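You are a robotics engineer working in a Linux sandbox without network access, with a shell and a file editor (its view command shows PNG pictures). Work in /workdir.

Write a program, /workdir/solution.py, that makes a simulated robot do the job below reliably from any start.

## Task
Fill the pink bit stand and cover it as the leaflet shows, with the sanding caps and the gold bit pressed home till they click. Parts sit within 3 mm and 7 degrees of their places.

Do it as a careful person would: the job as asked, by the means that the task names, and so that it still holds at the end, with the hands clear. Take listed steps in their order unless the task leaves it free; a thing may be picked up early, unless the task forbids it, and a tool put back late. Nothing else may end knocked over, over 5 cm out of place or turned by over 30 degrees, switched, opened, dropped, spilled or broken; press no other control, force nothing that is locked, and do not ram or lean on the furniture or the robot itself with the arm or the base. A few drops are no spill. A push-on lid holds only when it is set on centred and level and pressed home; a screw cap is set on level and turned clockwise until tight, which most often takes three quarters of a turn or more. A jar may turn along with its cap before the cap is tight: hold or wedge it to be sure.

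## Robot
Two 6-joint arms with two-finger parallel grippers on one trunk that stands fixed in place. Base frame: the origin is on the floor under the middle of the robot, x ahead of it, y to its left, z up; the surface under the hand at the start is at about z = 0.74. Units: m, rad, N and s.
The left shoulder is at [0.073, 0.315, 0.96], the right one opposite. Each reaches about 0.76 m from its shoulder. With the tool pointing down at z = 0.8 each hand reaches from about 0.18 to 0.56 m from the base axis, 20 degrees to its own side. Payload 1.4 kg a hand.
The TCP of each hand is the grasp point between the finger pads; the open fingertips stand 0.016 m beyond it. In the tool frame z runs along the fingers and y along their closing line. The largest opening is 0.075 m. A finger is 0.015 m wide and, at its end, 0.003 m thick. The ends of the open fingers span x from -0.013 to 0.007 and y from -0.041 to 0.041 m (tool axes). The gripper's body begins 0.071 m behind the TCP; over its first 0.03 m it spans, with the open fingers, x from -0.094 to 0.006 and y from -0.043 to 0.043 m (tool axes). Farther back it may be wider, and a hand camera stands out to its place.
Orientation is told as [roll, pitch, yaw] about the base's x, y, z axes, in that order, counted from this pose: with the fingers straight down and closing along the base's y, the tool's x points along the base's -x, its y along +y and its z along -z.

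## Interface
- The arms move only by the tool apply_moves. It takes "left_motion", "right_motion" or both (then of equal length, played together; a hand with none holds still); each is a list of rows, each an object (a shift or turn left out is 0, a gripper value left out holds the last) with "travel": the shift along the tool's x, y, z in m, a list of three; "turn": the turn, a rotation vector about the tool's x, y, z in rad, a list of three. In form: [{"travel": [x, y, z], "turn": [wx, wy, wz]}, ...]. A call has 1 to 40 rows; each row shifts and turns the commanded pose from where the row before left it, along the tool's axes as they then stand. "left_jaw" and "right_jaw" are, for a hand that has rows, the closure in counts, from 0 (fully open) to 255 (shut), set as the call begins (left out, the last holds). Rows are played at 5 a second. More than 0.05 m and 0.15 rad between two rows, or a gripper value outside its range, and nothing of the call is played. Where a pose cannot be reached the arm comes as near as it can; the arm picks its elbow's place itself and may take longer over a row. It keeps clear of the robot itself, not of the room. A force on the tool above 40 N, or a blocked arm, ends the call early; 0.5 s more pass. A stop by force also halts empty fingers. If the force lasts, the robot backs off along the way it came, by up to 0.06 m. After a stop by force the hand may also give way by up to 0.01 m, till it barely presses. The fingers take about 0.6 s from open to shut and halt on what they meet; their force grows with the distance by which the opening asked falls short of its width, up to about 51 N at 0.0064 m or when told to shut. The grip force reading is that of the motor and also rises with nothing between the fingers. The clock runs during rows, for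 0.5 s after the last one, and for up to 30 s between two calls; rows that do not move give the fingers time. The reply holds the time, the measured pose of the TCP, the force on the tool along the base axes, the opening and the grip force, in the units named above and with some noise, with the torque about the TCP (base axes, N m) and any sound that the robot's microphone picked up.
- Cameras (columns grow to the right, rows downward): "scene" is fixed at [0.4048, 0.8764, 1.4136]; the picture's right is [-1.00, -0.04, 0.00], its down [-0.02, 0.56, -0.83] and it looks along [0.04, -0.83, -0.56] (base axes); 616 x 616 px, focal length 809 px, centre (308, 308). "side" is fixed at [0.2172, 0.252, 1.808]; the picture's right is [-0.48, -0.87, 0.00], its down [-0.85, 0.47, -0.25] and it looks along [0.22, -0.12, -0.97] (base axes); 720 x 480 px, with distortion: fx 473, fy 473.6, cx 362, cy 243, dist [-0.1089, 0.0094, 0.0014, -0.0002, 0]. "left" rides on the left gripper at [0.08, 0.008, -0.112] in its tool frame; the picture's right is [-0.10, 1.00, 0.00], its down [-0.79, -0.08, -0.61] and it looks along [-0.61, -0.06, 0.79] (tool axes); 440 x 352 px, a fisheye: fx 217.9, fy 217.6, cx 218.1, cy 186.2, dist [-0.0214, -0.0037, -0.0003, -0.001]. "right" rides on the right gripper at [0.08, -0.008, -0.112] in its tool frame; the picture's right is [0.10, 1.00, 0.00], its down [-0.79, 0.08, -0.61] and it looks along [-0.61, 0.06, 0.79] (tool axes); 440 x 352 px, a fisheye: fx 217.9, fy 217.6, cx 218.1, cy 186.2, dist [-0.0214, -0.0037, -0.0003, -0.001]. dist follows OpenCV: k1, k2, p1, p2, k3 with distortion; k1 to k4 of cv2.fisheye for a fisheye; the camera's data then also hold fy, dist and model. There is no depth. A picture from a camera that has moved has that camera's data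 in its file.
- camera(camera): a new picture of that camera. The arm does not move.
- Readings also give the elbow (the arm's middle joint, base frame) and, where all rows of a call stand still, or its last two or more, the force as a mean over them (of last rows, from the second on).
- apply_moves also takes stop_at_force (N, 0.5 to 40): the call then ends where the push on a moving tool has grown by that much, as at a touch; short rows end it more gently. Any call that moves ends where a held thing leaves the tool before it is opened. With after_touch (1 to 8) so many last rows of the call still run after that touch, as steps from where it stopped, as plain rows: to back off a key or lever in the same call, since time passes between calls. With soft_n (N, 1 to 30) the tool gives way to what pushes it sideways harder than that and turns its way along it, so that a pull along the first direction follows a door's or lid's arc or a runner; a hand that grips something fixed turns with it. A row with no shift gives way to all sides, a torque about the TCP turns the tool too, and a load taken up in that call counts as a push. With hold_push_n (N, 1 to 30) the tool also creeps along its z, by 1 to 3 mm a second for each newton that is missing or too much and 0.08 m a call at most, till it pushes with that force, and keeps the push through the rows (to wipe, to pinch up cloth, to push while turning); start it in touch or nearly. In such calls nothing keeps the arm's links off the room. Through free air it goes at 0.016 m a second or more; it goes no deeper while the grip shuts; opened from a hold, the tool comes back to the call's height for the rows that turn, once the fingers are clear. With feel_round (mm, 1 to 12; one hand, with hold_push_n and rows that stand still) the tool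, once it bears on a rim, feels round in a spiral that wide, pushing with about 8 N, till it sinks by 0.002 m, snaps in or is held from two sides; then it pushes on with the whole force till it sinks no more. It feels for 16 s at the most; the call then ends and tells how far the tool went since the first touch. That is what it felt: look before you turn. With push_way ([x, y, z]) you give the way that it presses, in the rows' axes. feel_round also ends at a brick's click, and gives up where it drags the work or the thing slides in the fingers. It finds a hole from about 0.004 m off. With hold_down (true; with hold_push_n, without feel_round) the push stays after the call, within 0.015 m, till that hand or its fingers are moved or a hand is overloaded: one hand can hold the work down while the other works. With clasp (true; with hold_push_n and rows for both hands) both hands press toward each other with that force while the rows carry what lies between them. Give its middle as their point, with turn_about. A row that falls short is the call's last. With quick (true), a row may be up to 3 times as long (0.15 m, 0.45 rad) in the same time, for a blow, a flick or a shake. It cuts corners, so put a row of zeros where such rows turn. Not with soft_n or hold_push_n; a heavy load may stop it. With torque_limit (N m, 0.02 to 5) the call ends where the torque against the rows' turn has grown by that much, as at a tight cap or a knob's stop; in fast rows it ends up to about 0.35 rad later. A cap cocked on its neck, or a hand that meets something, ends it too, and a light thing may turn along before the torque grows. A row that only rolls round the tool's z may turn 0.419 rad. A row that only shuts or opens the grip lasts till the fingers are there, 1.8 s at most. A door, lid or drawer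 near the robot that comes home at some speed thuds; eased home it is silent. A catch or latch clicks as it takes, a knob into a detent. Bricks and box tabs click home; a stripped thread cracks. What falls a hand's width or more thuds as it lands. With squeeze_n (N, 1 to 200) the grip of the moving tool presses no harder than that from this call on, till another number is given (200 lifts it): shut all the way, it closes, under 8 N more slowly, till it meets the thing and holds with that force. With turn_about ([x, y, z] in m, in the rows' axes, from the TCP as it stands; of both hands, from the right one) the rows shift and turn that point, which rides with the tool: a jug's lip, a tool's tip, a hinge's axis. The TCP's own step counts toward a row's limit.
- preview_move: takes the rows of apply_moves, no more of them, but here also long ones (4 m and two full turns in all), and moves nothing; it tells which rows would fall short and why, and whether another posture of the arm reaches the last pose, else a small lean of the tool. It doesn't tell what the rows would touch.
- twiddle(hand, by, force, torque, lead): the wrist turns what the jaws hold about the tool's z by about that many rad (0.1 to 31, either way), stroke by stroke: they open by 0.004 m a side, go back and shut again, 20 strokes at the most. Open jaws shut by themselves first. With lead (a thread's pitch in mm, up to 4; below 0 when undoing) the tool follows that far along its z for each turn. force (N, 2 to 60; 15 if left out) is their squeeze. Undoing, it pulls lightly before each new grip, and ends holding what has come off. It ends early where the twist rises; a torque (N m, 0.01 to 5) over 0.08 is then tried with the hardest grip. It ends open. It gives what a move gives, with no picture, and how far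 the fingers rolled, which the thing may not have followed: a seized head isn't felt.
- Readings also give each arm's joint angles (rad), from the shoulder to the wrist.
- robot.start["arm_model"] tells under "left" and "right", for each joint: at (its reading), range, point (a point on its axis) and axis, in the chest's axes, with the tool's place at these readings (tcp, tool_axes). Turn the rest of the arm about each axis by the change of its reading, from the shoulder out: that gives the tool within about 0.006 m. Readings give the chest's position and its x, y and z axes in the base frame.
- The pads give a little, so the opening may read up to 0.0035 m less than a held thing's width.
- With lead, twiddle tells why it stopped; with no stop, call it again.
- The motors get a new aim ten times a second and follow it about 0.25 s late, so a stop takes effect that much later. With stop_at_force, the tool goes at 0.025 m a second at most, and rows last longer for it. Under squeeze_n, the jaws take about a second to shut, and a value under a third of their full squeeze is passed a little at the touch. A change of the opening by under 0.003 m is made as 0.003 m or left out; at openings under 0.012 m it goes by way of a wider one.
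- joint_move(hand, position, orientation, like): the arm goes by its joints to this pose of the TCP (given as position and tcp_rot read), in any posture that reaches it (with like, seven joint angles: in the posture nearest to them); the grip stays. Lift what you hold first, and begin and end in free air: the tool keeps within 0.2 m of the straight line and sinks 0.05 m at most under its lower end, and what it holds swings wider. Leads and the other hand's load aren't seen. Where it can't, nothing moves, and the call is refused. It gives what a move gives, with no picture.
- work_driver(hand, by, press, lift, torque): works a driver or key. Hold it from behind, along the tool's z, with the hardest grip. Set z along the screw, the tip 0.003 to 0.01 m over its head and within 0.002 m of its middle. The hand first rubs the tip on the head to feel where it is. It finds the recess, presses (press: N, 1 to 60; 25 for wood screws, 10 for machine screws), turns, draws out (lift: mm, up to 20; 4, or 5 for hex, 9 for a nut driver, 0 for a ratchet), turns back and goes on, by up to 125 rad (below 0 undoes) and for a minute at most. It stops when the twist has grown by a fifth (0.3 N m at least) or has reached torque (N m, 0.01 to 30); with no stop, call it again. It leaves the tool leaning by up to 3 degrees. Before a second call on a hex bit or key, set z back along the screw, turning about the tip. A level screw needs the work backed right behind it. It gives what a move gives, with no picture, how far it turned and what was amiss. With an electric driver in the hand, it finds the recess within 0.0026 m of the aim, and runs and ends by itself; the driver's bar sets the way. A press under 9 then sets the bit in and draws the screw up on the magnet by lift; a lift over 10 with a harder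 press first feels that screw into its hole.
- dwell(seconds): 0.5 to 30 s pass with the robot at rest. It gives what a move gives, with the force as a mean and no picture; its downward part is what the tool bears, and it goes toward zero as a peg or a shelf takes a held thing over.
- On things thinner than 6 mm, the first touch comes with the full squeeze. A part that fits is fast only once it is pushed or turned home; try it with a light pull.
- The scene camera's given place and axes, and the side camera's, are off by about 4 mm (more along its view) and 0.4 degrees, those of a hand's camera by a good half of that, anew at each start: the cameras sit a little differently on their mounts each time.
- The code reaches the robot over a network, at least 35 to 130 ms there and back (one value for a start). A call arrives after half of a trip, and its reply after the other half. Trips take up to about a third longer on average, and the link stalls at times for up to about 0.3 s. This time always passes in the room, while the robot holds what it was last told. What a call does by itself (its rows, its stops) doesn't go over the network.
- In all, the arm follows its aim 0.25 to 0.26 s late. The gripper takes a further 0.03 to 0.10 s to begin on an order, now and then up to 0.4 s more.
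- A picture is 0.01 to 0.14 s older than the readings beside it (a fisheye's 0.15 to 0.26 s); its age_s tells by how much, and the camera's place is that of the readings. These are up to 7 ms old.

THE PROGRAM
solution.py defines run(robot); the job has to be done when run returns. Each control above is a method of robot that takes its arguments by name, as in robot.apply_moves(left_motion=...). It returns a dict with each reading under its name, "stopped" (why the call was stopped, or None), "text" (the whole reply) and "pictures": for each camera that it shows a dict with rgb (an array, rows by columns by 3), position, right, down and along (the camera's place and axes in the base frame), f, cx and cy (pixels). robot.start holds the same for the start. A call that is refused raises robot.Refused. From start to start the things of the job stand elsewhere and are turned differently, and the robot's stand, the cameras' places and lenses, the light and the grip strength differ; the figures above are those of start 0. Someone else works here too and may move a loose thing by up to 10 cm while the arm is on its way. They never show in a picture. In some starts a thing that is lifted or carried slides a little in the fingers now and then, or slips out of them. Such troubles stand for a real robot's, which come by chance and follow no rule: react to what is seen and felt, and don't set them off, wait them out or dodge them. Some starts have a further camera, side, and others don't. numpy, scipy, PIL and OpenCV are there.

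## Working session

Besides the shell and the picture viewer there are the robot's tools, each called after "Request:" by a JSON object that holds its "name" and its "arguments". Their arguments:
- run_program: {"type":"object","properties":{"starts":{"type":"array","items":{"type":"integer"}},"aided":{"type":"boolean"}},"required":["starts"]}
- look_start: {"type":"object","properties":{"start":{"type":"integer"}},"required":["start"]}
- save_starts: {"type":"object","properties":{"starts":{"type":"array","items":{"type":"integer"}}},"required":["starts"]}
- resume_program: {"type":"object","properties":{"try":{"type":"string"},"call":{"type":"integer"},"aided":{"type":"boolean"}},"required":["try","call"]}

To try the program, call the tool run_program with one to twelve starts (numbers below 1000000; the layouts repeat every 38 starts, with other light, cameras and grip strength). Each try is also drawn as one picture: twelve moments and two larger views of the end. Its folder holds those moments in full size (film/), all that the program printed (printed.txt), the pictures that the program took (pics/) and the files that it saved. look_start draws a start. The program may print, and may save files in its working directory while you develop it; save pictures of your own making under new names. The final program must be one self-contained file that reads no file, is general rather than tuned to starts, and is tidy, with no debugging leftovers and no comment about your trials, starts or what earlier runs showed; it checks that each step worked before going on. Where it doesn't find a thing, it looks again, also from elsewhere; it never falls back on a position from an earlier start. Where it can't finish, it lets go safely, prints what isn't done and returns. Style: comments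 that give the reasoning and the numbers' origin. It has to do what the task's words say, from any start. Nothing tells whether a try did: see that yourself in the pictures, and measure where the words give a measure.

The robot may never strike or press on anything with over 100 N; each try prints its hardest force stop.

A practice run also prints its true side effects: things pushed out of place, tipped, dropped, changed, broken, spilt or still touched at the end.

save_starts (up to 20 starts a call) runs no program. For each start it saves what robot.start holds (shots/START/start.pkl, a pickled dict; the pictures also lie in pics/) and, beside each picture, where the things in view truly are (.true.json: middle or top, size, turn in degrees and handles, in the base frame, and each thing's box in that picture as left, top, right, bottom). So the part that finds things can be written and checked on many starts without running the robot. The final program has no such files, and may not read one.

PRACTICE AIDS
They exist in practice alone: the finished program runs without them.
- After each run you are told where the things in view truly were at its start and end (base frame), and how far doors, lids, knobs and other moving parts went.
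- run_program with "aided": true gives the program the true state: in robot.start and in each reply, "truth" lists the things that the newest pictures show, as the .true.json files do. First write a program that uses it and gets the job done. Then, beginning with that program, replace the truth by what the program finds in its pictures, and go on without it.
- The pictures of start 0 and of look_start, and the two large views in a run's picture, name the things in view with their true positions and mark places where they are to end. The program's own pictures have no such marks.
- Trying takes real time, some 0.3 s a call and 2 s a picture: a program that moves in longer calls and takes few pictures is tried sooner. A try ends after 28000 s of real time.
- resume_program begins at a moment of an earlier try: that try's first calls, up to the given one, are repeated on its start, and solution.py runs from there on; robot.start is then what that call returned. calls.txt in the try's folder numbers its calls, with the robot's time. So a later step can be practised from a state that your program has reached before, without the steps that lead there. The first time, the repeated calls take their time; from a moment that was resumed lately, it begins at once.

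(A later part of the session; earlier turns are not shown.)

```bash
cd /workdir/src; cat j_scene.py
```

```text
from i_gauge import *


# ---------------------------------------------------------------- what is where

LANDMARK_BOXES = {"tray": TRAY_BOXES, "stand": STAND_BOXES + [CUP_BOX], "plate": [PLATE_BOX, HOLDER_BOX],
                  "cover": [COVER_BOX, KNOB_BOX]}
LEAFLET = Box((-0.006, -0.228, -0.1), (0.3, 0.228, 0.31), None, frame(rot(EY * 32 * DEG)))
# The robot keeps its hands off its own plinth and shoulders; this is that reach, plus 15 mm.
OWN_BODY = [Box((-1, -0.46, 0), (0.195, 0.46, 0.885)), Box((-1, -0.38, 0), (0.12, 0.38, 1.3))]
# Until a thing is found, the hands keep out of all the room in which it may be.
UNSEEN = {"tray": Box((0.3, -0.1, 0), (0.8, 0.6, 0.80)), "stand": Box((0.3, -0.4, 0), (0.8, 0.3, 0.80)),
          "plate": Box((0.45, -0.5, 0), (0.8, -0.05, 0.855)), "cover": Box((0.3, -0.55, 0), (0.8, -0.05, 0.83))}
FAR_SIDE = Box((0, -0.7, -0.1), (0.3, 0.7, 0.4), None, flat_frame(0.615, 0, 0) @ LEAFLET.M)
FAIR_FIT = 0.3                     # true parts score some 0.6 to 1, shadows and prints less


def best_pose(part, patches, seed, starts):
    """Fit a part from a wide search and from some likely poses; then try it the other way round."""
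    tries = [Fit(part, patches, centre, axis, 1.5 * MM, 0.2) for centre, axis in starts]
    if seed is not None:
        tries.append(Fit(part, patches, seed, UP, 3 * MM, 2))
    best = max(tries, key=lambda fit: fit.score)
    flipped = Fit(part, patches, best.centre, -best.axis, 1.5 * MM, 0.25)
    return max(best, flipped, key=lambda fit: fit.score)


def find_parts(views, boxes, parts, low, high, taken, ghosts):
    """Poses for parts of one colour between two corners, as {part: fit}. taken are balls that other
    parts fill; ghosts are places where the fingers found nothing."""
    colour = parts[0].colour
    seeds = [p.centre for p in parts if p.centre is not None]
    peaks = colour_peaks(views, boxes, colour, low, high, 9 if colour == "mandrel" else len(parts) + 2)
    for score, peak in peaks:
        if score > 0.3 * peaks[0][0] and all(norm(peak - seed) > 7 * MM for seed in seeds):
            seeds.append(peak)
    places = []
    for seed in seeds:
        patches, fits = Patches(views, seed, colour, boxes, taken), {}
        for part in sorted(parts, key=lambda p: "medium" not in p.name):
            # Standing on end is so narrow a niche that a wide search may pass it by.
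            starts = [(seed, UP)] + [(f.centre, f.axis) for f in fits.values()][:1]
            starts += [(p.centre, p.axis) for p in parts if p.centre is seed]
            fits[part] = fit = best_pose(part, patches, seed if part.is_cap or not fits else None, starts)
            fit.merit -= 0.12 * sum(norm(fit.centre - ghost) < 8 * MM for ghost in ghosts)
            if fit.merit < FAIR_FIT - 0.12:
                break
        places.append(fits)
    kept = []
    for fits in sorted(places, key=lambda fits: -max(f.merit for f in fits.values())):
        best = max(fits.values(), key=lambda f: f.merit)
        if best.merit > FAIR_FIT and np.all(norm(taken[:, :3] - best.centre) > taken[:, 3] + 2 * MM):
            kept.append(fits)
            taken = np.r_[taken, [np.r_[best.centre, 6 * MM]]]
    merit = np.array([[fits[p].merit if p in fits else 0 for fits in kept] for p in parts]).reshape(len(parts), -1)
    merit[merit < FAIR_FIT - 0.05] = 0
    return {parts[i]: kept[j][parts[i]] for i, j in zip(*linear_sum_assignment(-merit)) if merit[i, j] > 0}


def find_collet(views, guess, reach):
    """The handpiece's top, a bright ring round a dark hole: (their contrast, its middle). One view
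    tells nothing of the distance, which then stays as guessed."""
    for step, half in ((0.7 * MM, reach), (0.2 * MM, 0.8 * MM)):
        steps = np.arange(-half, half + step / 2, step)
        if len(views) == 1:
            shifts = grid(steps, steps, 0)[..., :2] @ np.array(across(unit(guess - views[0].eye)))
        else:
            shifts = np.stack(np.meshgrid(steps, steps, steps[np.abs(steps) < 3 * MM]), -1)
        cells = guess + shifts.reshape(-1, 1, 3)
        score = np.zeros(len(cells))
        for view in views:
            uv = view.project(cells + np.r_[0.7 * MM * circle(4), 3.7 * MM * circle(12)])
            light = np.log(view.read(uv).mean(-1) + 20)
            score += (np.sort(light[:, 4:])[:, :8].mean(1) - light[:, :4].mean(1)) * view.shows(uv).all(1)
        guess = cells[score.argmax(), 0]
    return score.max() / max(len(views), 1), guess


CLOSE, WIDE = (0.15, 0.18, 0.22), (0.25, 0.29, 0.33)       # distances to look from
SPOTS = grid([0.3, 0.45, 0.6], np.arange(-0.45, 0.5, 0.18), TABLE + 0.01).reshape(-1, 3)     # views that span the table
USUAL = {"tray": (0.48, 0.2), "stand": (0.47, 0), "plate": (0.54, -0.28), "cover": (0.48, -0.3)}   # where to look first
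HAZE = Box((0.33, -0.7, 0), (0.9, 0.7, TABLE + 0.025))     # a hand that only looks stays over whatever may lie there


class Scene:
    """What is known of the things on the table, and the looking that keeps it true."""

    def __init__(self, rig):
        self.rig, self.tracker, self.parts = rig, rig.tracker, make_parts()
        self.seats = {}                    # for each part that is in its place, its frame in the stand's
        self.loads = dict.fromkeys(HANDS, NO_LOAD)
        self.ghosts = []
        self.leaflet = FAR_SIDE
        self.surveyed = None               # where the tray was when all round it was last looked over
        self.marks = ("stand",)            # the landmarks that tell where the stand is

    def boxes(self, *but):
        return [box.at(self.tracker.body(name)) for name in self.tracker.anchor if name not in but
                for box in LANDMARK_BOXES[name]]

    def balls(self, *but):
        return np.concatenate([NO_LOAD] + [p.balls() for p in self.parts.values()
                                           if p.centre is not None and p not in but])

    def fixed(self, *but):
        boxes = self.boxes(*but)
        unseen = [box for name, box in UNSEEN.items() if name not in self.tracker.anchor or
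                  name == "tray" and self.surveyed is None]
        return Room(boxes + unseen + OWN_BODY + [self.leaflet], map(box_balls, boxes))

    def loose(self, *but):
        return Room([], [self.balls(*but)])

    def room(self, *but):
        return Room(self.fixed(*but).boxes, [self.balls(*but)])

    def stow(self, hand):
        """Park a hand. If the other is in its way, that one goes first."""
        def park(hand):
            if gap(self.rig.pose(hand), PARKED[hand])[0] > 0.04:
                self.rig.travel(hand, PARKED[hand], self.room(), self.loads[hand])

        if not attempt(park, hand):
            park(OTHER[hand])
            park(hand)

    def look(self, hand, marks=("tray", "stand")):
        covers = [ball_cloud(balls) for p in self.parts.values() if p.centre is not None
                  for balls in np.split(p.balls(), [4] if p.is_bit else [])]       # head and shank apart
        covers += [carry(self.rig.pose(h), ball_cloud(load)) for h, load in self.loads.items() if 0 < len(load) < 20]
        view = self.rig.look(hand, marks, covers)
        for name, seat in self.seats.items():
            self.parts[name].put(self.tracker.body("stand") @ seat)
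        if "plate" in view.marks and self.parts["handpiece"].last is None and "handpiece" not in self.seats:
            self.parts["handpiece"].put(self.tracker.body("plate") @ frame(None, HOLDER))
        DEV.view(view, self)  #DEV
        return view

    def sight_tray(self, hand, guess):
        """The tray's frame while it is pulled at. It need not lie flat then, so nothing is learnt from it."""
        view = self.look(hand, ())
        local = view.seen_from(guess)
        edges = tray_edges(local.eye)
        if local.shows(local.project(edges.point)).sum() < 25:
            return guess
        match = Match(local, edges, np.diag((0.5 * IN_HAND) ** 2))
        DEV.log("   tray share", match.share, match.support)  #DEV
        return view.pose @ match.seen if match.share > 0.3 else guess

    def scan(self, target, count, distances=CLOSE, marks=("tray", "stand"), hand=None, steep=52 * DEG, jaw=0.004):
        """Pictures of a point from some clear, near and unlike places."""
        rig = self.rig
        hand = hand or ("left" if target[1] > 0 else "right")
        if not len(self.loads[OTHER[hand]]):
            self.stow(OTHER[hand])
        room = self.room()
        room.boxes.append(HAZE)
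        poses, sight = rig.viewpoints(hand, target, room, distances)
        if not len(poses):
            poses, sight = rig.viewpoints(hand, target, room, WIDE)
        if not len(poses):
            return []
        lines = target - sight[:, None] * np.geomspace(0.08, 0.6, 10)[:, None]
        hidden = np.any(self.room("cover").near(target, 0.2).distance(lines) < MM, 1)
        way, postures = unit(sight), rig.arms[hand].angles(poses)
        worth = (-1.2 * np.log(norm(sight)) - 0.7 * hidden - 0.7 * np.abs(np.arcsin(-way[:, 2]) - steep)
                 + 0.15 * RANDOM.random(len(poses)))
        views, novelty = [], np.ones(len(poses))
        for _ in range(count + 3):
            i = np.argmax(worth + 1.3 * novelty - 0.08 * np.abs(postures - rig.q[hand]).max(1))
            novelty = np.minimum(novelty, angle(way, way[i]))
            if attempt(rig.travel, hand, poses[i], room, NO_LOAD, jaw):
                views.append(self.look(hand, marks))
            if len(views) == count:
                break
        return views

    def spots(self, near):
        return SPOTS[np.argsort(norm(SPOTS[:, :2] - near[:2]))]

    def find_landmark(self, name, hand=None, **options):
        """Two pictures of a landmark from afar, at first where it was or usually is, then anywhere."""
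        first = self.tracker.body(name)[:3, 3] if name in self.tracker.anchor else np.r_[USUAL[name], TABLE]
        marks = [m for m in LANDMARKS if m == name or m in ("tray", *self.marks) and m in self.tracker.anchor]
        for spot in [first, first, *self.spots(first)]:
            views = self.scan(spot, 2, WIDE, marks, hand if spot is first else None, 60 * DEG, **options)
            if any(name in view.marks for view in views):
                return views
        raise Setback("the " + name + " is not to be seen")

    def survey(self):
        """Find everything. The first pictures are taken with open jaws, which place the cameras."""
        for hand in HANDS:
            self.stow(hand)
        views = self.find_landmark("tray", "left", jaw=WIDE_OPEN) + self.find_landmark("stand", "left", jaw=WIDE_OPEN)
        others = [view for name in ("stand", "plate", "cover") for view in self.find_landmark(name, "right", jaw=WIDE_OPEN)]
        edge = find_leaflet(views + others)
        self.leaflet = FAR_SIDE if edge is None else LEAFLET.at(edge)
        self.survey_parts(views)

    def survey_parts(self, views=()):
        """The parts are in the tray or spilt round it."""
        middle = self.tracker.body("tray")[:3, 3] + UP * 0.015
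        views = [*views, *self.scan(middle, 6, (0.18, 0.2, 0.23), hand="left")]
        self.update([view for view in views if "tray" in view.marks], middle, 0.19)
        self.surveyed = self.tracker.body("tray")

    def update(self, views, centre, reach, wanted=None):
        """Take in what some views show within reach of a point. The rings have the bits' colours."""
        views = [view.without([carry(self.tracker.body("stand"), hole + 0.009 * circle(12))
                               for hole in HOLES.values()], 0) for view in views]
        boxes = self.boxes("cover")
        low, high = np.r_[centre[:2] - reach, TABLE + 3 * MM], np.r_[centre[:2] + reach, TABLE + 0.06]
        for colour in COLOURS[BACKGROUNDS:]:
            group = [p for p in self.parts.values() if p.colour == colour and p.name not in self.seats
                     and (p.centre is None or norm((p.centre - centre)[:2]) < reach - 0.01)]
            doubtful = [p for p in group if p.centre is None or p is wanted or not self.unmoved(p, views, boxes)]
            if doubtful:
                found = find_parts(views, boxes, group, low, high, self.balls(*group), self.ghosts)
                for part in group:
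                    if part in found:
                        part.centre, part.axis = found[part].centre, found[part].axis
                        part.axis = UP if part.axis[2] > np.cos(14 * DEG) else part.axis
                        part.come_to_rest(boxes)
                        DEV.fit(part, found[part], self)  #DEV
                    elif part.centre is not None:
                        DEV.log("lost", part.name)  #DEV
                        part.lose(part.centre)

    def unmoved(self, part, views, boxes):
        fit = Fit(part, Patches(views, part.centre, part.colour, boxes, NO_LOAD), part.centre, part.axis, MM, 0.05)
        return fit.visible < 0.4 or fit.merit > FAIR_FIT + 0.1 and norm(fit.centre - part.centre) < 2.5 * MM

    def locate(self, part):
        """Look afresh at a part and its neighbours; search the table if it is not where it was."""
        near = next(p for p in (part.centre, part.last, self.tracker.body("tray")[:3, 3]) if p is not None)
        for spot in [near, near, *self.spots(near)]:
            if part.centre is None:
                self.update(self.scan(spot, 4 if spot is near else 3, (0.2, 0.23, 0.26)), spot, 0.15)
            if part.centre is not None:
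                self.update(self.scan(part.centre, 3), part.centre, 0.06, part)
            if not alike(self.surveyed, self.tracker.body("tray")):        # and so has what was in it
                self.survey_parts()
                continue
            if part.centre is not None:
                return
        raise Setback("the " + part.name + " is not to be found")

    def locate_collet(self, top, reach):
        """The middle of the handpiece's top, from steep views."""
        marks = self.marks if "handpiece" in self.seats else ("tray", "stand", "plate")
        for _ in range(2):
            contrast, found = find_collet(self.scan(top, 3, CLOSE, marks, "right", 75 * DEG), top, reach)
            DEV.log("collet", round(contrast, 2), (found - top) / MM)  #DEV
            if contrast > 0.38:
                return found
        raise Setback("the handpiece's top is not to be seen")

    def recheck(self, part, hand):
        """From over a part, just before the hand goes down: by how much it lies off, as this hand sees it."""
        view = self.look(hand)
        if part.colour not in PALETTE:
            return np.zeros(3)
        patches = Patches([view], part.centre, part.colour, self.boxes("cover"), NO_LOAD)
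        if not patches.views:
            return np.zeros(3)
        steps = np.arange(-4, 4.1, 0.4) * MM
        shifts = grid(steps, steps, 0).reshape(-1, 3)
        head, _, visible = patches.judge(part, part.centre + shifts, np.tile(part.axis, (len(shifts), 1)))
        quality = head / (visible + 0.05) + 0.3
        i = np.argmax(quality - (norm(shifts) / (10 * MM)) ** 2)
        DEV.log("recheck", round(quality[i], 2), round(visible[i] / patches.weight[0], 2), shifts[i] / MM, view.marks)  #DEV
        if visible[i] < 0.6 * patches.weight[0]:
            return np.zeros(3)
        if quality[i] < 0.12:
            raise Setback("the " + part.name + " is no longer where it was")
        return 0.7 * shifts[i] * (quality[i] > FAIR_FIT)

    def seat_error(self, part, seat, views, within):
        """How far a part is from a seat in the stand (its frame there), or None if it is not about."""
        goal = self.tracker.body("stand") @ seat
        centre, boxes = carry(goal, UP * part.middle), self.boxes("cover")
        patches = Patches(views, centre, part.colour, boxes, NO_LOAD)
        fit = max((Fit(part, patches, centre + UP * h, UP, 0.3 * within, 0.06) for h in (0, 5 * MM)), key=lambda f: f.score)
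        DEV.log("seat", part.name, round(fit.merit, 2), round(fit.quality, 2), round(fit.visible, 2), (fit.centre - centre) / MM, round(angle(fit.axis, UP) / DEG))  #DEV
        if fit.quality > FAIR_FIT and norm((fit.centre - centre)[:2]) < within and fit.axis[2] > 0.9:
            return fit.centre - centre
```

```bash
cd /workdir/src; cat h_plan.py; cat e_room.py
```

```text
from g_parts import *


# ---------------------------------------------------------------- planning a grasp
# Each way to do a step gets a risk, a rough chance of trouble, and the least risky is taken.
# A bit that lies flat can be carried straight to its hole only if it happens to point the right
# way: the hand has to lean back by 35 degrees to take it and forward by 55 to stand it up. Any other
# is first laid out on the bare end of the table, pointing that way.

SPINS = np.arange(0, 360, 10) * DEG
SLANTS = np.arange(-35, 66, 5) * DEG       # those at which a hand can hold a part upright
THUMB = np.array([0.0018, 0, TIP])         # the middle of the shut fingertips
LET_GO = 6 * MM                            # the jaws open by this much to release a part


class Plan:
    """A hand at a pose, open by so much, round a part of that width whose frame in the tool's is held."""

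    def __init__(self, risk=np.inf, hand=None, pose=None, opening=None, held=None, width=None):
        self.risk, self.hand, self.pose, self.opening, self.held, self.width = risk, hand, pose, opening, held, width


def held_frames(slant, skew, height, x, depth):
    """Frames of a part in the tool's. slant is the angle from the fingers' direction to its foot, toward
    the camera, and skew its angle to the pads; the point at that height of its axis is at (x, 0, depth)."""
    M = spin(1, slant + np.pi) @ spin(0, skew)
    M[..., :3, 3] = np.stack(np.broadcast_arrays(x, 0, depth), -1) - np.asarray(height)[..., None] * M[..., :3, 2]
    return M


def slant_of(held):
    return np.arctan2(-held[..., 0, 2], -held[..., 2, 2])


def nearness(clearance):
    """Risk of passing a thing this closely, when place and motion are each good to a millimetre."""
    return np.where(clearance > 0, 0.25 * np.exp(-np.maximum(clearance, 0) / (1.4 * MM)), 0.25 - clearance / (12 * MM))


def pose_risks(arm, poses, opening, fixed, loose, lifts=(0,)):
    """Risk of having a hand in each pose, and at some heights over it, among things that give way
    and things that do not. What cannot be done at all has a risk over 1, which grows with the fault."""
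    opening = np.broadcast_to(opening, len(poses))
    height = height_of_hand(poses, opening)
    risk = 0.15 * nearness(height) + np.maximum(-height, 0) / (3 * MM) + 8 * np.maximum(poses[:, 2, 2] + 0.42, 0)
    hopeful = risk < 3
    risk[~hopeful] += 2
    at = np.flatnonzero(hopeful)
    raised = np.repeat(poses[None, at], len(lifts), 0)
    raised[..., 2, 3] += np.array(lifts)[:, None]
    free = leeway(arm.angles(raised[::max(len(lifts) - 1, 1)], 1)).min(0)
    risk[at] += 0.04 * np.exp(-np.maximum(free, 0) / 0.15) + 10 * np.clip(0.07 - free, 0, 0.2)
    at, raised = at[free > -0.1], raised[:, free > -0.1]
    hard, soft = (room.clearance(raised.reshape(-1, 4, 4), np.tile(opening[at], len(lifts)), 0.008)
                  .reshape(len(lifts), -1).min(0) for room in (fixed, loose))
    risk[at] += 0.7 * nearness(hard) + np.maximum(-hard, 0) / (4 * MM) + nearness(soft)
    return risk


def way_down(part):
    """Heights over a grasp or a goal at which the hand is checked; from the last it is clear of the part."""
    return np.array([0, 0.15, 0.35, 0.65, 1]) * max(0.034, 0.65 * part.length)


def grip_risks(part, slant, skew, height, x, depth):
    """How surely the pads close on a part: (risk, its frame once they have squared it, its width)."""
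    by_ends = np.abs(skew) > 55 * DEG
    held = held_frames(slant, np.sign(skew) * by_ends * np.pi / 2, height, x, depth)
    inside = within_pad(carry_all(held, part.heights[:, None] * UP))
    # The pads may meet what lies up to 1.5 mm outside them, and can count on what is as far inside.
    radius = np.where(inside > -1.5 * MM, part.radii, 0).max(1)
    inside = np.where(part.radii > radius[:, None] - 0.4 * MM, inside, -0.01)
    length, deepest = np.clip(inside / (1.5 * MM), 0, 1).sum(1), inside.max(1)
    balls = part.balls(np.eye(4))
    fouled = (balls[:, 3] - finger_distance(carry_all(held, balls[:, :3]), 2 * radius[:, None] + MM)).max(1)
    by_sides = 0.2 * np.exp(-length / 3) + np.maximum(fouled, 0) / (4 * MM) + 0.03 * (radius < 2 * MM) + 0.22 * skew ** 2
    ends = within_pad(carry_all(held_frames(slant, skew, height, x, depth), np.outer([0, part.length], UP))).min(1)
    deepest = np.where(by_ends, ends, deepest)
    risk = np.where(by_ends, (0.04 if part.is_cap else 0.14) + 0.3 * (np.abs(skew) - np.pi / 2) ** 2, by_sides)
    risk += 0.35 * np.exp(-np.maximum(deepest, 0) / (1.3 * MM)) + np.maximum(-deepest, 0) / (3 * MM)
    held[by_ends, 1, 3] = -held[by_ends, 1, 2] * part.length / 2
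    return risk, held, np.where(by_ends, part.length, 2 * radius)


def goal_plan(arm, goal, held, width, fixed, loose, lifts):
    """Poses and risks, for every turn about its axis, of bringing a part in some holds to its goal."""
    poses = goal @ spin(2, SPINS) @ inverse_all(held)[..., None, :, :]
    fixed, loose = fixed.near(goal[:3, 3], 0.3), loose.near(goal[:3, 3], 0.3)
    risks = pose_risks(arm, poses.reshape(-1, 4, 4), width + LET_GO, fixed, loose, lifts)
    return poses, risks.reshape(poses.shape[:-2])


def goal_risks(arm, part, goal, fixed, loose):
    """What each slant risks at the goal. The more a hand leans, the more it slips sideways as it pushes."""
    held = held_frames(SLANTS, 0 * SLANTS, part.waist + 0 * SLANTS, 0, 0.011)
    risks = goal_plan(arm, goal, held, 2 * part.radius, fixed, loose, way_down(part)[::4])[1]
    return risks.min(1) + 0.04 * SLANTS ** 2


def laying_rise(slant):
    """The least angle at which a part held at this slant can be let go over the table."""
    middle = np.where(slant > 0, 100 * DEG, -80 * DEG)
    return np.maximum(np.abs(slant - middle) - 45 * DEG, 0)


def breed(risks_of, genes, low, high, scale):
    """The least risky genes within bounds: the best of each round have children that differ from them
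    by less and less."""
    for k, size in enumerate(np.geomspace(1, 0.1, 9)):
        risks = risks_of(genes)
        order = np.argsort(risks)[:max(40 - 6 * k, 5)]
        shape = (170, len(scale))
        changes = size * scale * RANDOM.normal(size=shape) * (RANDOM.random(shape) < 0.6)
        genes = np.r_[genes[order], np.clip(np.resize(genes[order], shape) + changes, low, high)]
    return risks[order[0]], genes[:1]


def hopeful(arm, poses, most=600):
    """Most poses drawn at random are plainly out of the question; these are the numbers of the best."""
    keep = np.flatnonzero((poses[:, 2, 2] < -0.42) & (height_of_hand(poses, 0.02) > -5 * MM))
    return keep[np.argsort(-np.minimum(leeway(arm.angles(poses[keep], 1)), 0.07), kind="stable")[:most]]


def best_grasp(arm, hand, part, onward, fixed, loose, tried, firm):
    """The least risky way for a hand to take a part. onward gives what each slant risks at the goal;
    with None the part is only to be laid down elsewhere. tried are poses that failed. For a firm pull
    the pads have to reach past the head's lower end, as it creeps out of them a little."""
    M = part.frame()
    fixed, loose = fixed.near(part.centre, 0.22), loose.near(part.centre, 0.22)

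    def poses_of(genes):
        return M @ spin(2, genes[:, 5]) @ inverse_all(held_frames(*genes[:, :5].T))

    def risks_of(genes):
        slant, skew, poses = genes[:, 0], genes[:, 1], poses_of(genes)
        risk, held, width = grip_risks(part, *genes[:, :5].T)
        risk += pose_risks(arm, poses, np.minimum(width + genes[:, 6], WIDE_OPEN), fixed, loose, way_down(part))
        if onward is None:
            risk += 0.12 * laying_rise(slant_of(held)) * (np.abs(skew) < 55 * DEG)
        else:                              # its foot has to stand out, and the head must not swing
            risk += np.interp(slant, SLANTS, onward) + (width < 3 * MM)
            risk += 0.1 * np.clip(1 + within_pad(held[:, :3, 3]) / (4 * MM), 0, 3)
        if firm:
            head = carry_all(held, np.outer(part.profile[0, 0] + np.array([1, 8]) * MM, UP))
            risk += 40 * np.maximum(4 * MM - within_pad(head).min(1), 0) + 0.1 * slant ** 2 + np.abs(skew)
        for pose in tried:
            risk += 0.1 * np.exp(-np.abs(poses - pose)[:, :3].reshape(len(poses), -1).sum(1) / 0.8)
        return risk

    # Genes: slant, skew, height, x, depth, turn about the part's axis, and what the jaws open beyond it.
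    low = np.array([-4, -np.pi / 2, 2 * MM, -6 * MM, 3 * MM, -4, 4 * MM])
    high = np.array([4, np.pi / 2, part.length - 2 * MM, 5 * MM, 15.5 * MM, 4, 24 * MM])
    if onward is not None:
        low[:3] = SLANTS[0], 0, max(part.profile[0, 0] + 2 * MM, part.waist - 10 * MM)
        high[:3] = SLANTS[-1], 0, min(high[2], part.waist + 10 * MM)
    genes = RANDOM.uniform(low, high, (5000, 7))
    genes[:, 3:5] = RANDOM.uniform((-1 * MM, 10 * MM), (3 * MM, 14 * MM), (len(genes), 2))
    if onward is None:
        genes[::3, 1] *= 0.2
        genes[1::3, 1:3] = np.c_[np.sign(genes[1::3, 1]) * np.pi / 2, 0 * genes[1::3, 1] + part.length / 2]
    genes = genes[hopeful(arm, poses_of(genes))]
    if not len(genes):
        return Plan()
    risk, best = breed(risks_of, genes, low, high, np.array([0.2, 0.2, 3 * MM, 1.5 * MM, 1.5 * MM, 0.2, 4 * MM]))
    _, held, width = grip_risks(part, *best[:, :5].T)
    return Plan(risk, hand, poses_of(best)[0], min(width[0] + best[0, 6], WIDE_OPEN), held[0], width[0])


def best_pin(arm, hand, tray, part, fixed, loose, puller):
    """How shut fingertips can hold the tray down while the other arm, given as balls, pulls at a part."""
    base, block = TRAY_BOXES
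    bit = carry(inverse(tray), part.centre)[:2]

    def poses_of(genes):
        x, y, azimuth, tilt, roll = genes.T
        poses = placed(tool_axes(azimuth, tilt) @ spin(2, roll), carry(tray, np.c_[x, y, 0 * x]), THUMB)
        poses[:, 2, 3] += TRAY_TOP + 4 * MM - (carry_all(poses, SHUT_HAND[:12])[..., 2].min(1) - TABLE)
        return poses

    def risks_of(genes):
        poses, away = poses_of(genes), genes[:, :2] - bit
        # The tray would tip about the edge beyond the fingertips, which have the shorter lever.
        lever = (np.where(away > 0, base.high[:2], base.low[:2]) - genes[:, :2]) / (away + 1e-9)
        apart = ball_gap(arm_balls(arm, arm.angles(poses, 1)), puller)
        return (pose_risks(arm, poses, 0, fixed, loose, (0, 0.008, 0.02, 0.04)) + 0.1 / (0.3 + lever.min(1))
                + 0.05 * genes[:, 3] ** 2 + 25 * np.maximum(0.016 - apart, 0))

    # Genes: x and y on the tray, azimuth, tilt, and the roll about the fingers.
    ahead = bearing(hand, part.centre)
    low = np.r_[block.low[:2] + 10 * MM, ahead - 1.2, 0, -2]
    high = np.r_[block.high[:2] - 10 * MM, ahead + 1.2, 62 * DEG, 2]
    genes = RANDOM.uniform(low, high, (6000, 5))
    genes = genes[hopeful(arm, poses_of(genes))]
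    risk, best = breed(risks_of, genes, low, high, np.array([8 * MM, 8 * MM, 0.15, 0.08, 0.2]))
    return Plan(risk, hand, poses_of(best)[0], 0)


def lying_frames(part, places, headings, rise):
    """Frames of a part with its middle over the places, rising by an angle, just clear of the table."""
    turns = spin(2, headings) @ spin(1, np.pi / 2 - rise)
    middles = places + UP * (0.8 * MM - (part.skin @ turns[0, 2, :3]).min())
    return placed(np.tile(turns, (len(places), 1, 1)), np.repeat(middles, len(turns), 0), UP * part.middle)


def best_lay(arms, grasp, part, onward, fixed, loose):
    """Where to lay a held part so that a hand can take it leaning back: (plan, the part's frame).
    onward gives, by hand, what that risks at the goal."""
    side = 1 if grasp.hand == "left" else -1
    places = grid([0.27, 0.31, 0.35], side * np.arange(-0.1, 0.46, 0.05), TABLE).reshape(-1, 3)
    headings = np.arange(0, 360, 20) * DEG
    flat = lying_frames(part, places, headings, 0)
    leaning = flat @ inverse(held_frames(55 * DEG, 0, part.waist, 0, 0.0135))
    later = np.min([risk + pose_risks(arms[hand], leaning, 0.025, fixed, loose) for hand, risk in onward.items()], 0)
    # It should lie well apart from all else, so that it is easy to see and may roll a little.
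    beads = carry_all(flat, part.balls(np.eye(4))[:, :3])
    later = np.minimum(later, 1) + 0.3 * np.exp(-np.minimum(fixed.distance(beads), loose.distance(beads)).min(1) / 0.025)
    order = np.argsort(later + 0.03 * RANDOM.random(len(later)))[:100]
    best, opening = (Plan(), None), min(grasp.width + LET_GO, WIDE_OPEN)
    for rise in np.array([0, 25, -25, 50, -50]) * DEG:           # let go at an angle, it falls over by itself
        if 0.12 * abs(rise) + later[order].min() < best[0].risk:
            frames = lying_frames(part, places, headings, rise)[order]
            poses = (frames[:, None] @ spin(2, SPINS) @ inverse(grasp.held)).reshape(-1, 4, 4)
            drop = np.maximum(1.5 * MM - height_of_hand(poses, opening), 0)
            poses[:, 2, 3] += drop
            risks = pose_risks(arms[grasp.hand], poses, opening, fixed, loose) + drop / (80 * MM) + 0.12 * abs(rise)
            risks += np.repeat(later[order], len(SPINS))
            i = risks.argmin()
            if risks[i] < best[0].risk:
                best = Plan(risks[i], grasp.hand, poses[i], opening, grasp.held, grasp.width), frames[i // len(SPINS)]
    return best
from d_track import *


# ---------------------------------------------------------------- keeping clear

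def tool_axes(azimuth, tilt, roll=0.0):
    """Tool orientations: pointing down, then swung by tilt toward the azimuth with the camera's side
    low (a negative tilt leans back, with the fingers' flare low), then rolled out of that plane."""
    azimuth, tilt, roll = np.broadcast_arrays(azimuth, tilt, roll)
    return spin(2, azimuth) @ spin(0, roll) @ spin(1, -tilt) @ frame(DOWN_POSE)


def placed(turns, points, origin=(0, 0, 0)):
    """Poses with these orientations whose point origin (tool frame) lies at the points."""
    M = np.array(turns)
    M[..., :3, 3] = points - M[..., :3, :3] @ np.asarray(origin, float)
    return M


def inverse_all(poses):
    M = np.zeros_like(poses)
    M[..., :3, :3], M[..., 3, 3] = np.swapaxes(poses[..., :3, :3], -1, -2), 1
    M[..., :3, 3] = -(poses[..., None, :3, 3] @ poses[..., :3, :3])[..., 0, :]
    return M


def carry_all(poses, points):
    return points @ np.swapaxes(poses[..., :3, :3], -1, -2) + poses[..., None, :3, 3]


def bearing(hand, point):
    """Azimuth of a point from a hand's shoulder."""
    d = point - SHOULDER[hand]
    return np.arctan2(d[1], d[0])


def box_balls(box, step=6 * MM):
    """Points along a box's upper edges, which a flat side of the hand may meet between its own points."""
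    (x0, y0, _), (x1, y1, z) = box.low, box.high
    p = [(x, y, z) for x in np.arange(x0, x1, step) for y in (y0, y1)]
    p += [(x, y, z) for y in np.arange(y0, y1, step) for x in (x0, x1)]
    return np.c_[carry(box.M, p), np.zeros(len(p))]


class Room:
    """Obstacles above the table: boxes, and balls as rows of x, y, z and radius."""

    def __init__(self, boxes=(), balls=()):
        self.boxes = list(boxes)
        self.balls = np.concatenate([np.zeros((0, 4)), *balls])

    def near(self, point, reach):
        return Room([box for box in self.boxes if box.distance(point) < reach],
                    [self.balls[norm(self.balls[:, :3] - point) < reach]])

    def distance(self, points):
        d = np.full(points.shape[:-1], 1.0)
        for box in self.boxes:
            d = np.minimum(d, box.distance(points))
        if len(self.balls):
            d = np.minimum(d, (norm(points[..., None, :] - self.balls[:, :3]) - self.balls[:, 3]).min(-1))
        return d

    def clearance(self, poses, opening, enough=0.03):
        """Least distance of a hand in each pose from the obstacles, counted up to enough."""
        least, opening = np.full(len(poses), enough), np.broadcast_to(opening, len(poses))
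        if self.boxes:
            points = carry_all(poses, hand_points(opening))
            tops = [box.corners()[:, 2].max() + enough for box in self.boxes]
            pose, k = np.nonzero(points[..., 2] < max(tops))
            points = points[pose, k]
            for box, top in zip(self.boxes, tops):
                low = points[:, 2] < top
                np.minimum.at(least, pose[low], box.distance(points[low]))
        # Most balls are plainly beyond the fingertips or beside the fingers.
        p = self.balls[:, :3] @ poses[:, :3, :3] - poses[:, None, :3, 3] @ poses[:, :3, :3]
        reach, back = enough + self.balls[:, 3], TIP - p[..., 2]
        pose, k = np.nonzero((back > -reach) & (np.abs(p[..., 1]) < opening[:, None] / 2 + 0.6 * back + 2 * reach))
        np.minimum.at(least, pose, hand_distance(p[pose, k], opening[pose]) - self.balls[k, 3])
        return least


def height_of_hand(poses, opening):
    """Height of a hand's lowest point over the table."""
    up = poses[:, 2, :3]
    return (up @ SHUT_HAND.T + (up * np.reshape(opening, (-1, 1))) @ HAND_SPREAD.T).min(1) + poses[:, 2, 3] - TABLE


def arm_balls(arm, q):
    """Balls that enclose an arm from its elbow to the fingertips, for many postures."""
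    frames = arm.chain(q, arm.true_links)
    elbow, wrist, yaw = (frames[i][..., :3, 3] for i in (2, 3, 4))
    links = np.stack([elbow + t * (wrist - elbow) for t in (0, 0.25, 0.5, 0.75, 1)] + [yaw], -2)
    centres = np.concatenate([links, carry_all(frames[-1], HAND_BALLS[:, :3])], -2)
    radii = np.r_[[0.055] * 6, HAND_BALLS[:, 3]]
    return np.concatenate([centres, np.broadcast_to(radii[:, None], centres.shape[:-1] + (1,))], -1)


def ball_gap(a, b):
    return (norm(a[..., :, None, :3] - b[..., None, :, :3]) - a[..., :, None, 3] - b[..., None, :, 3]).min((-1, -2))
```

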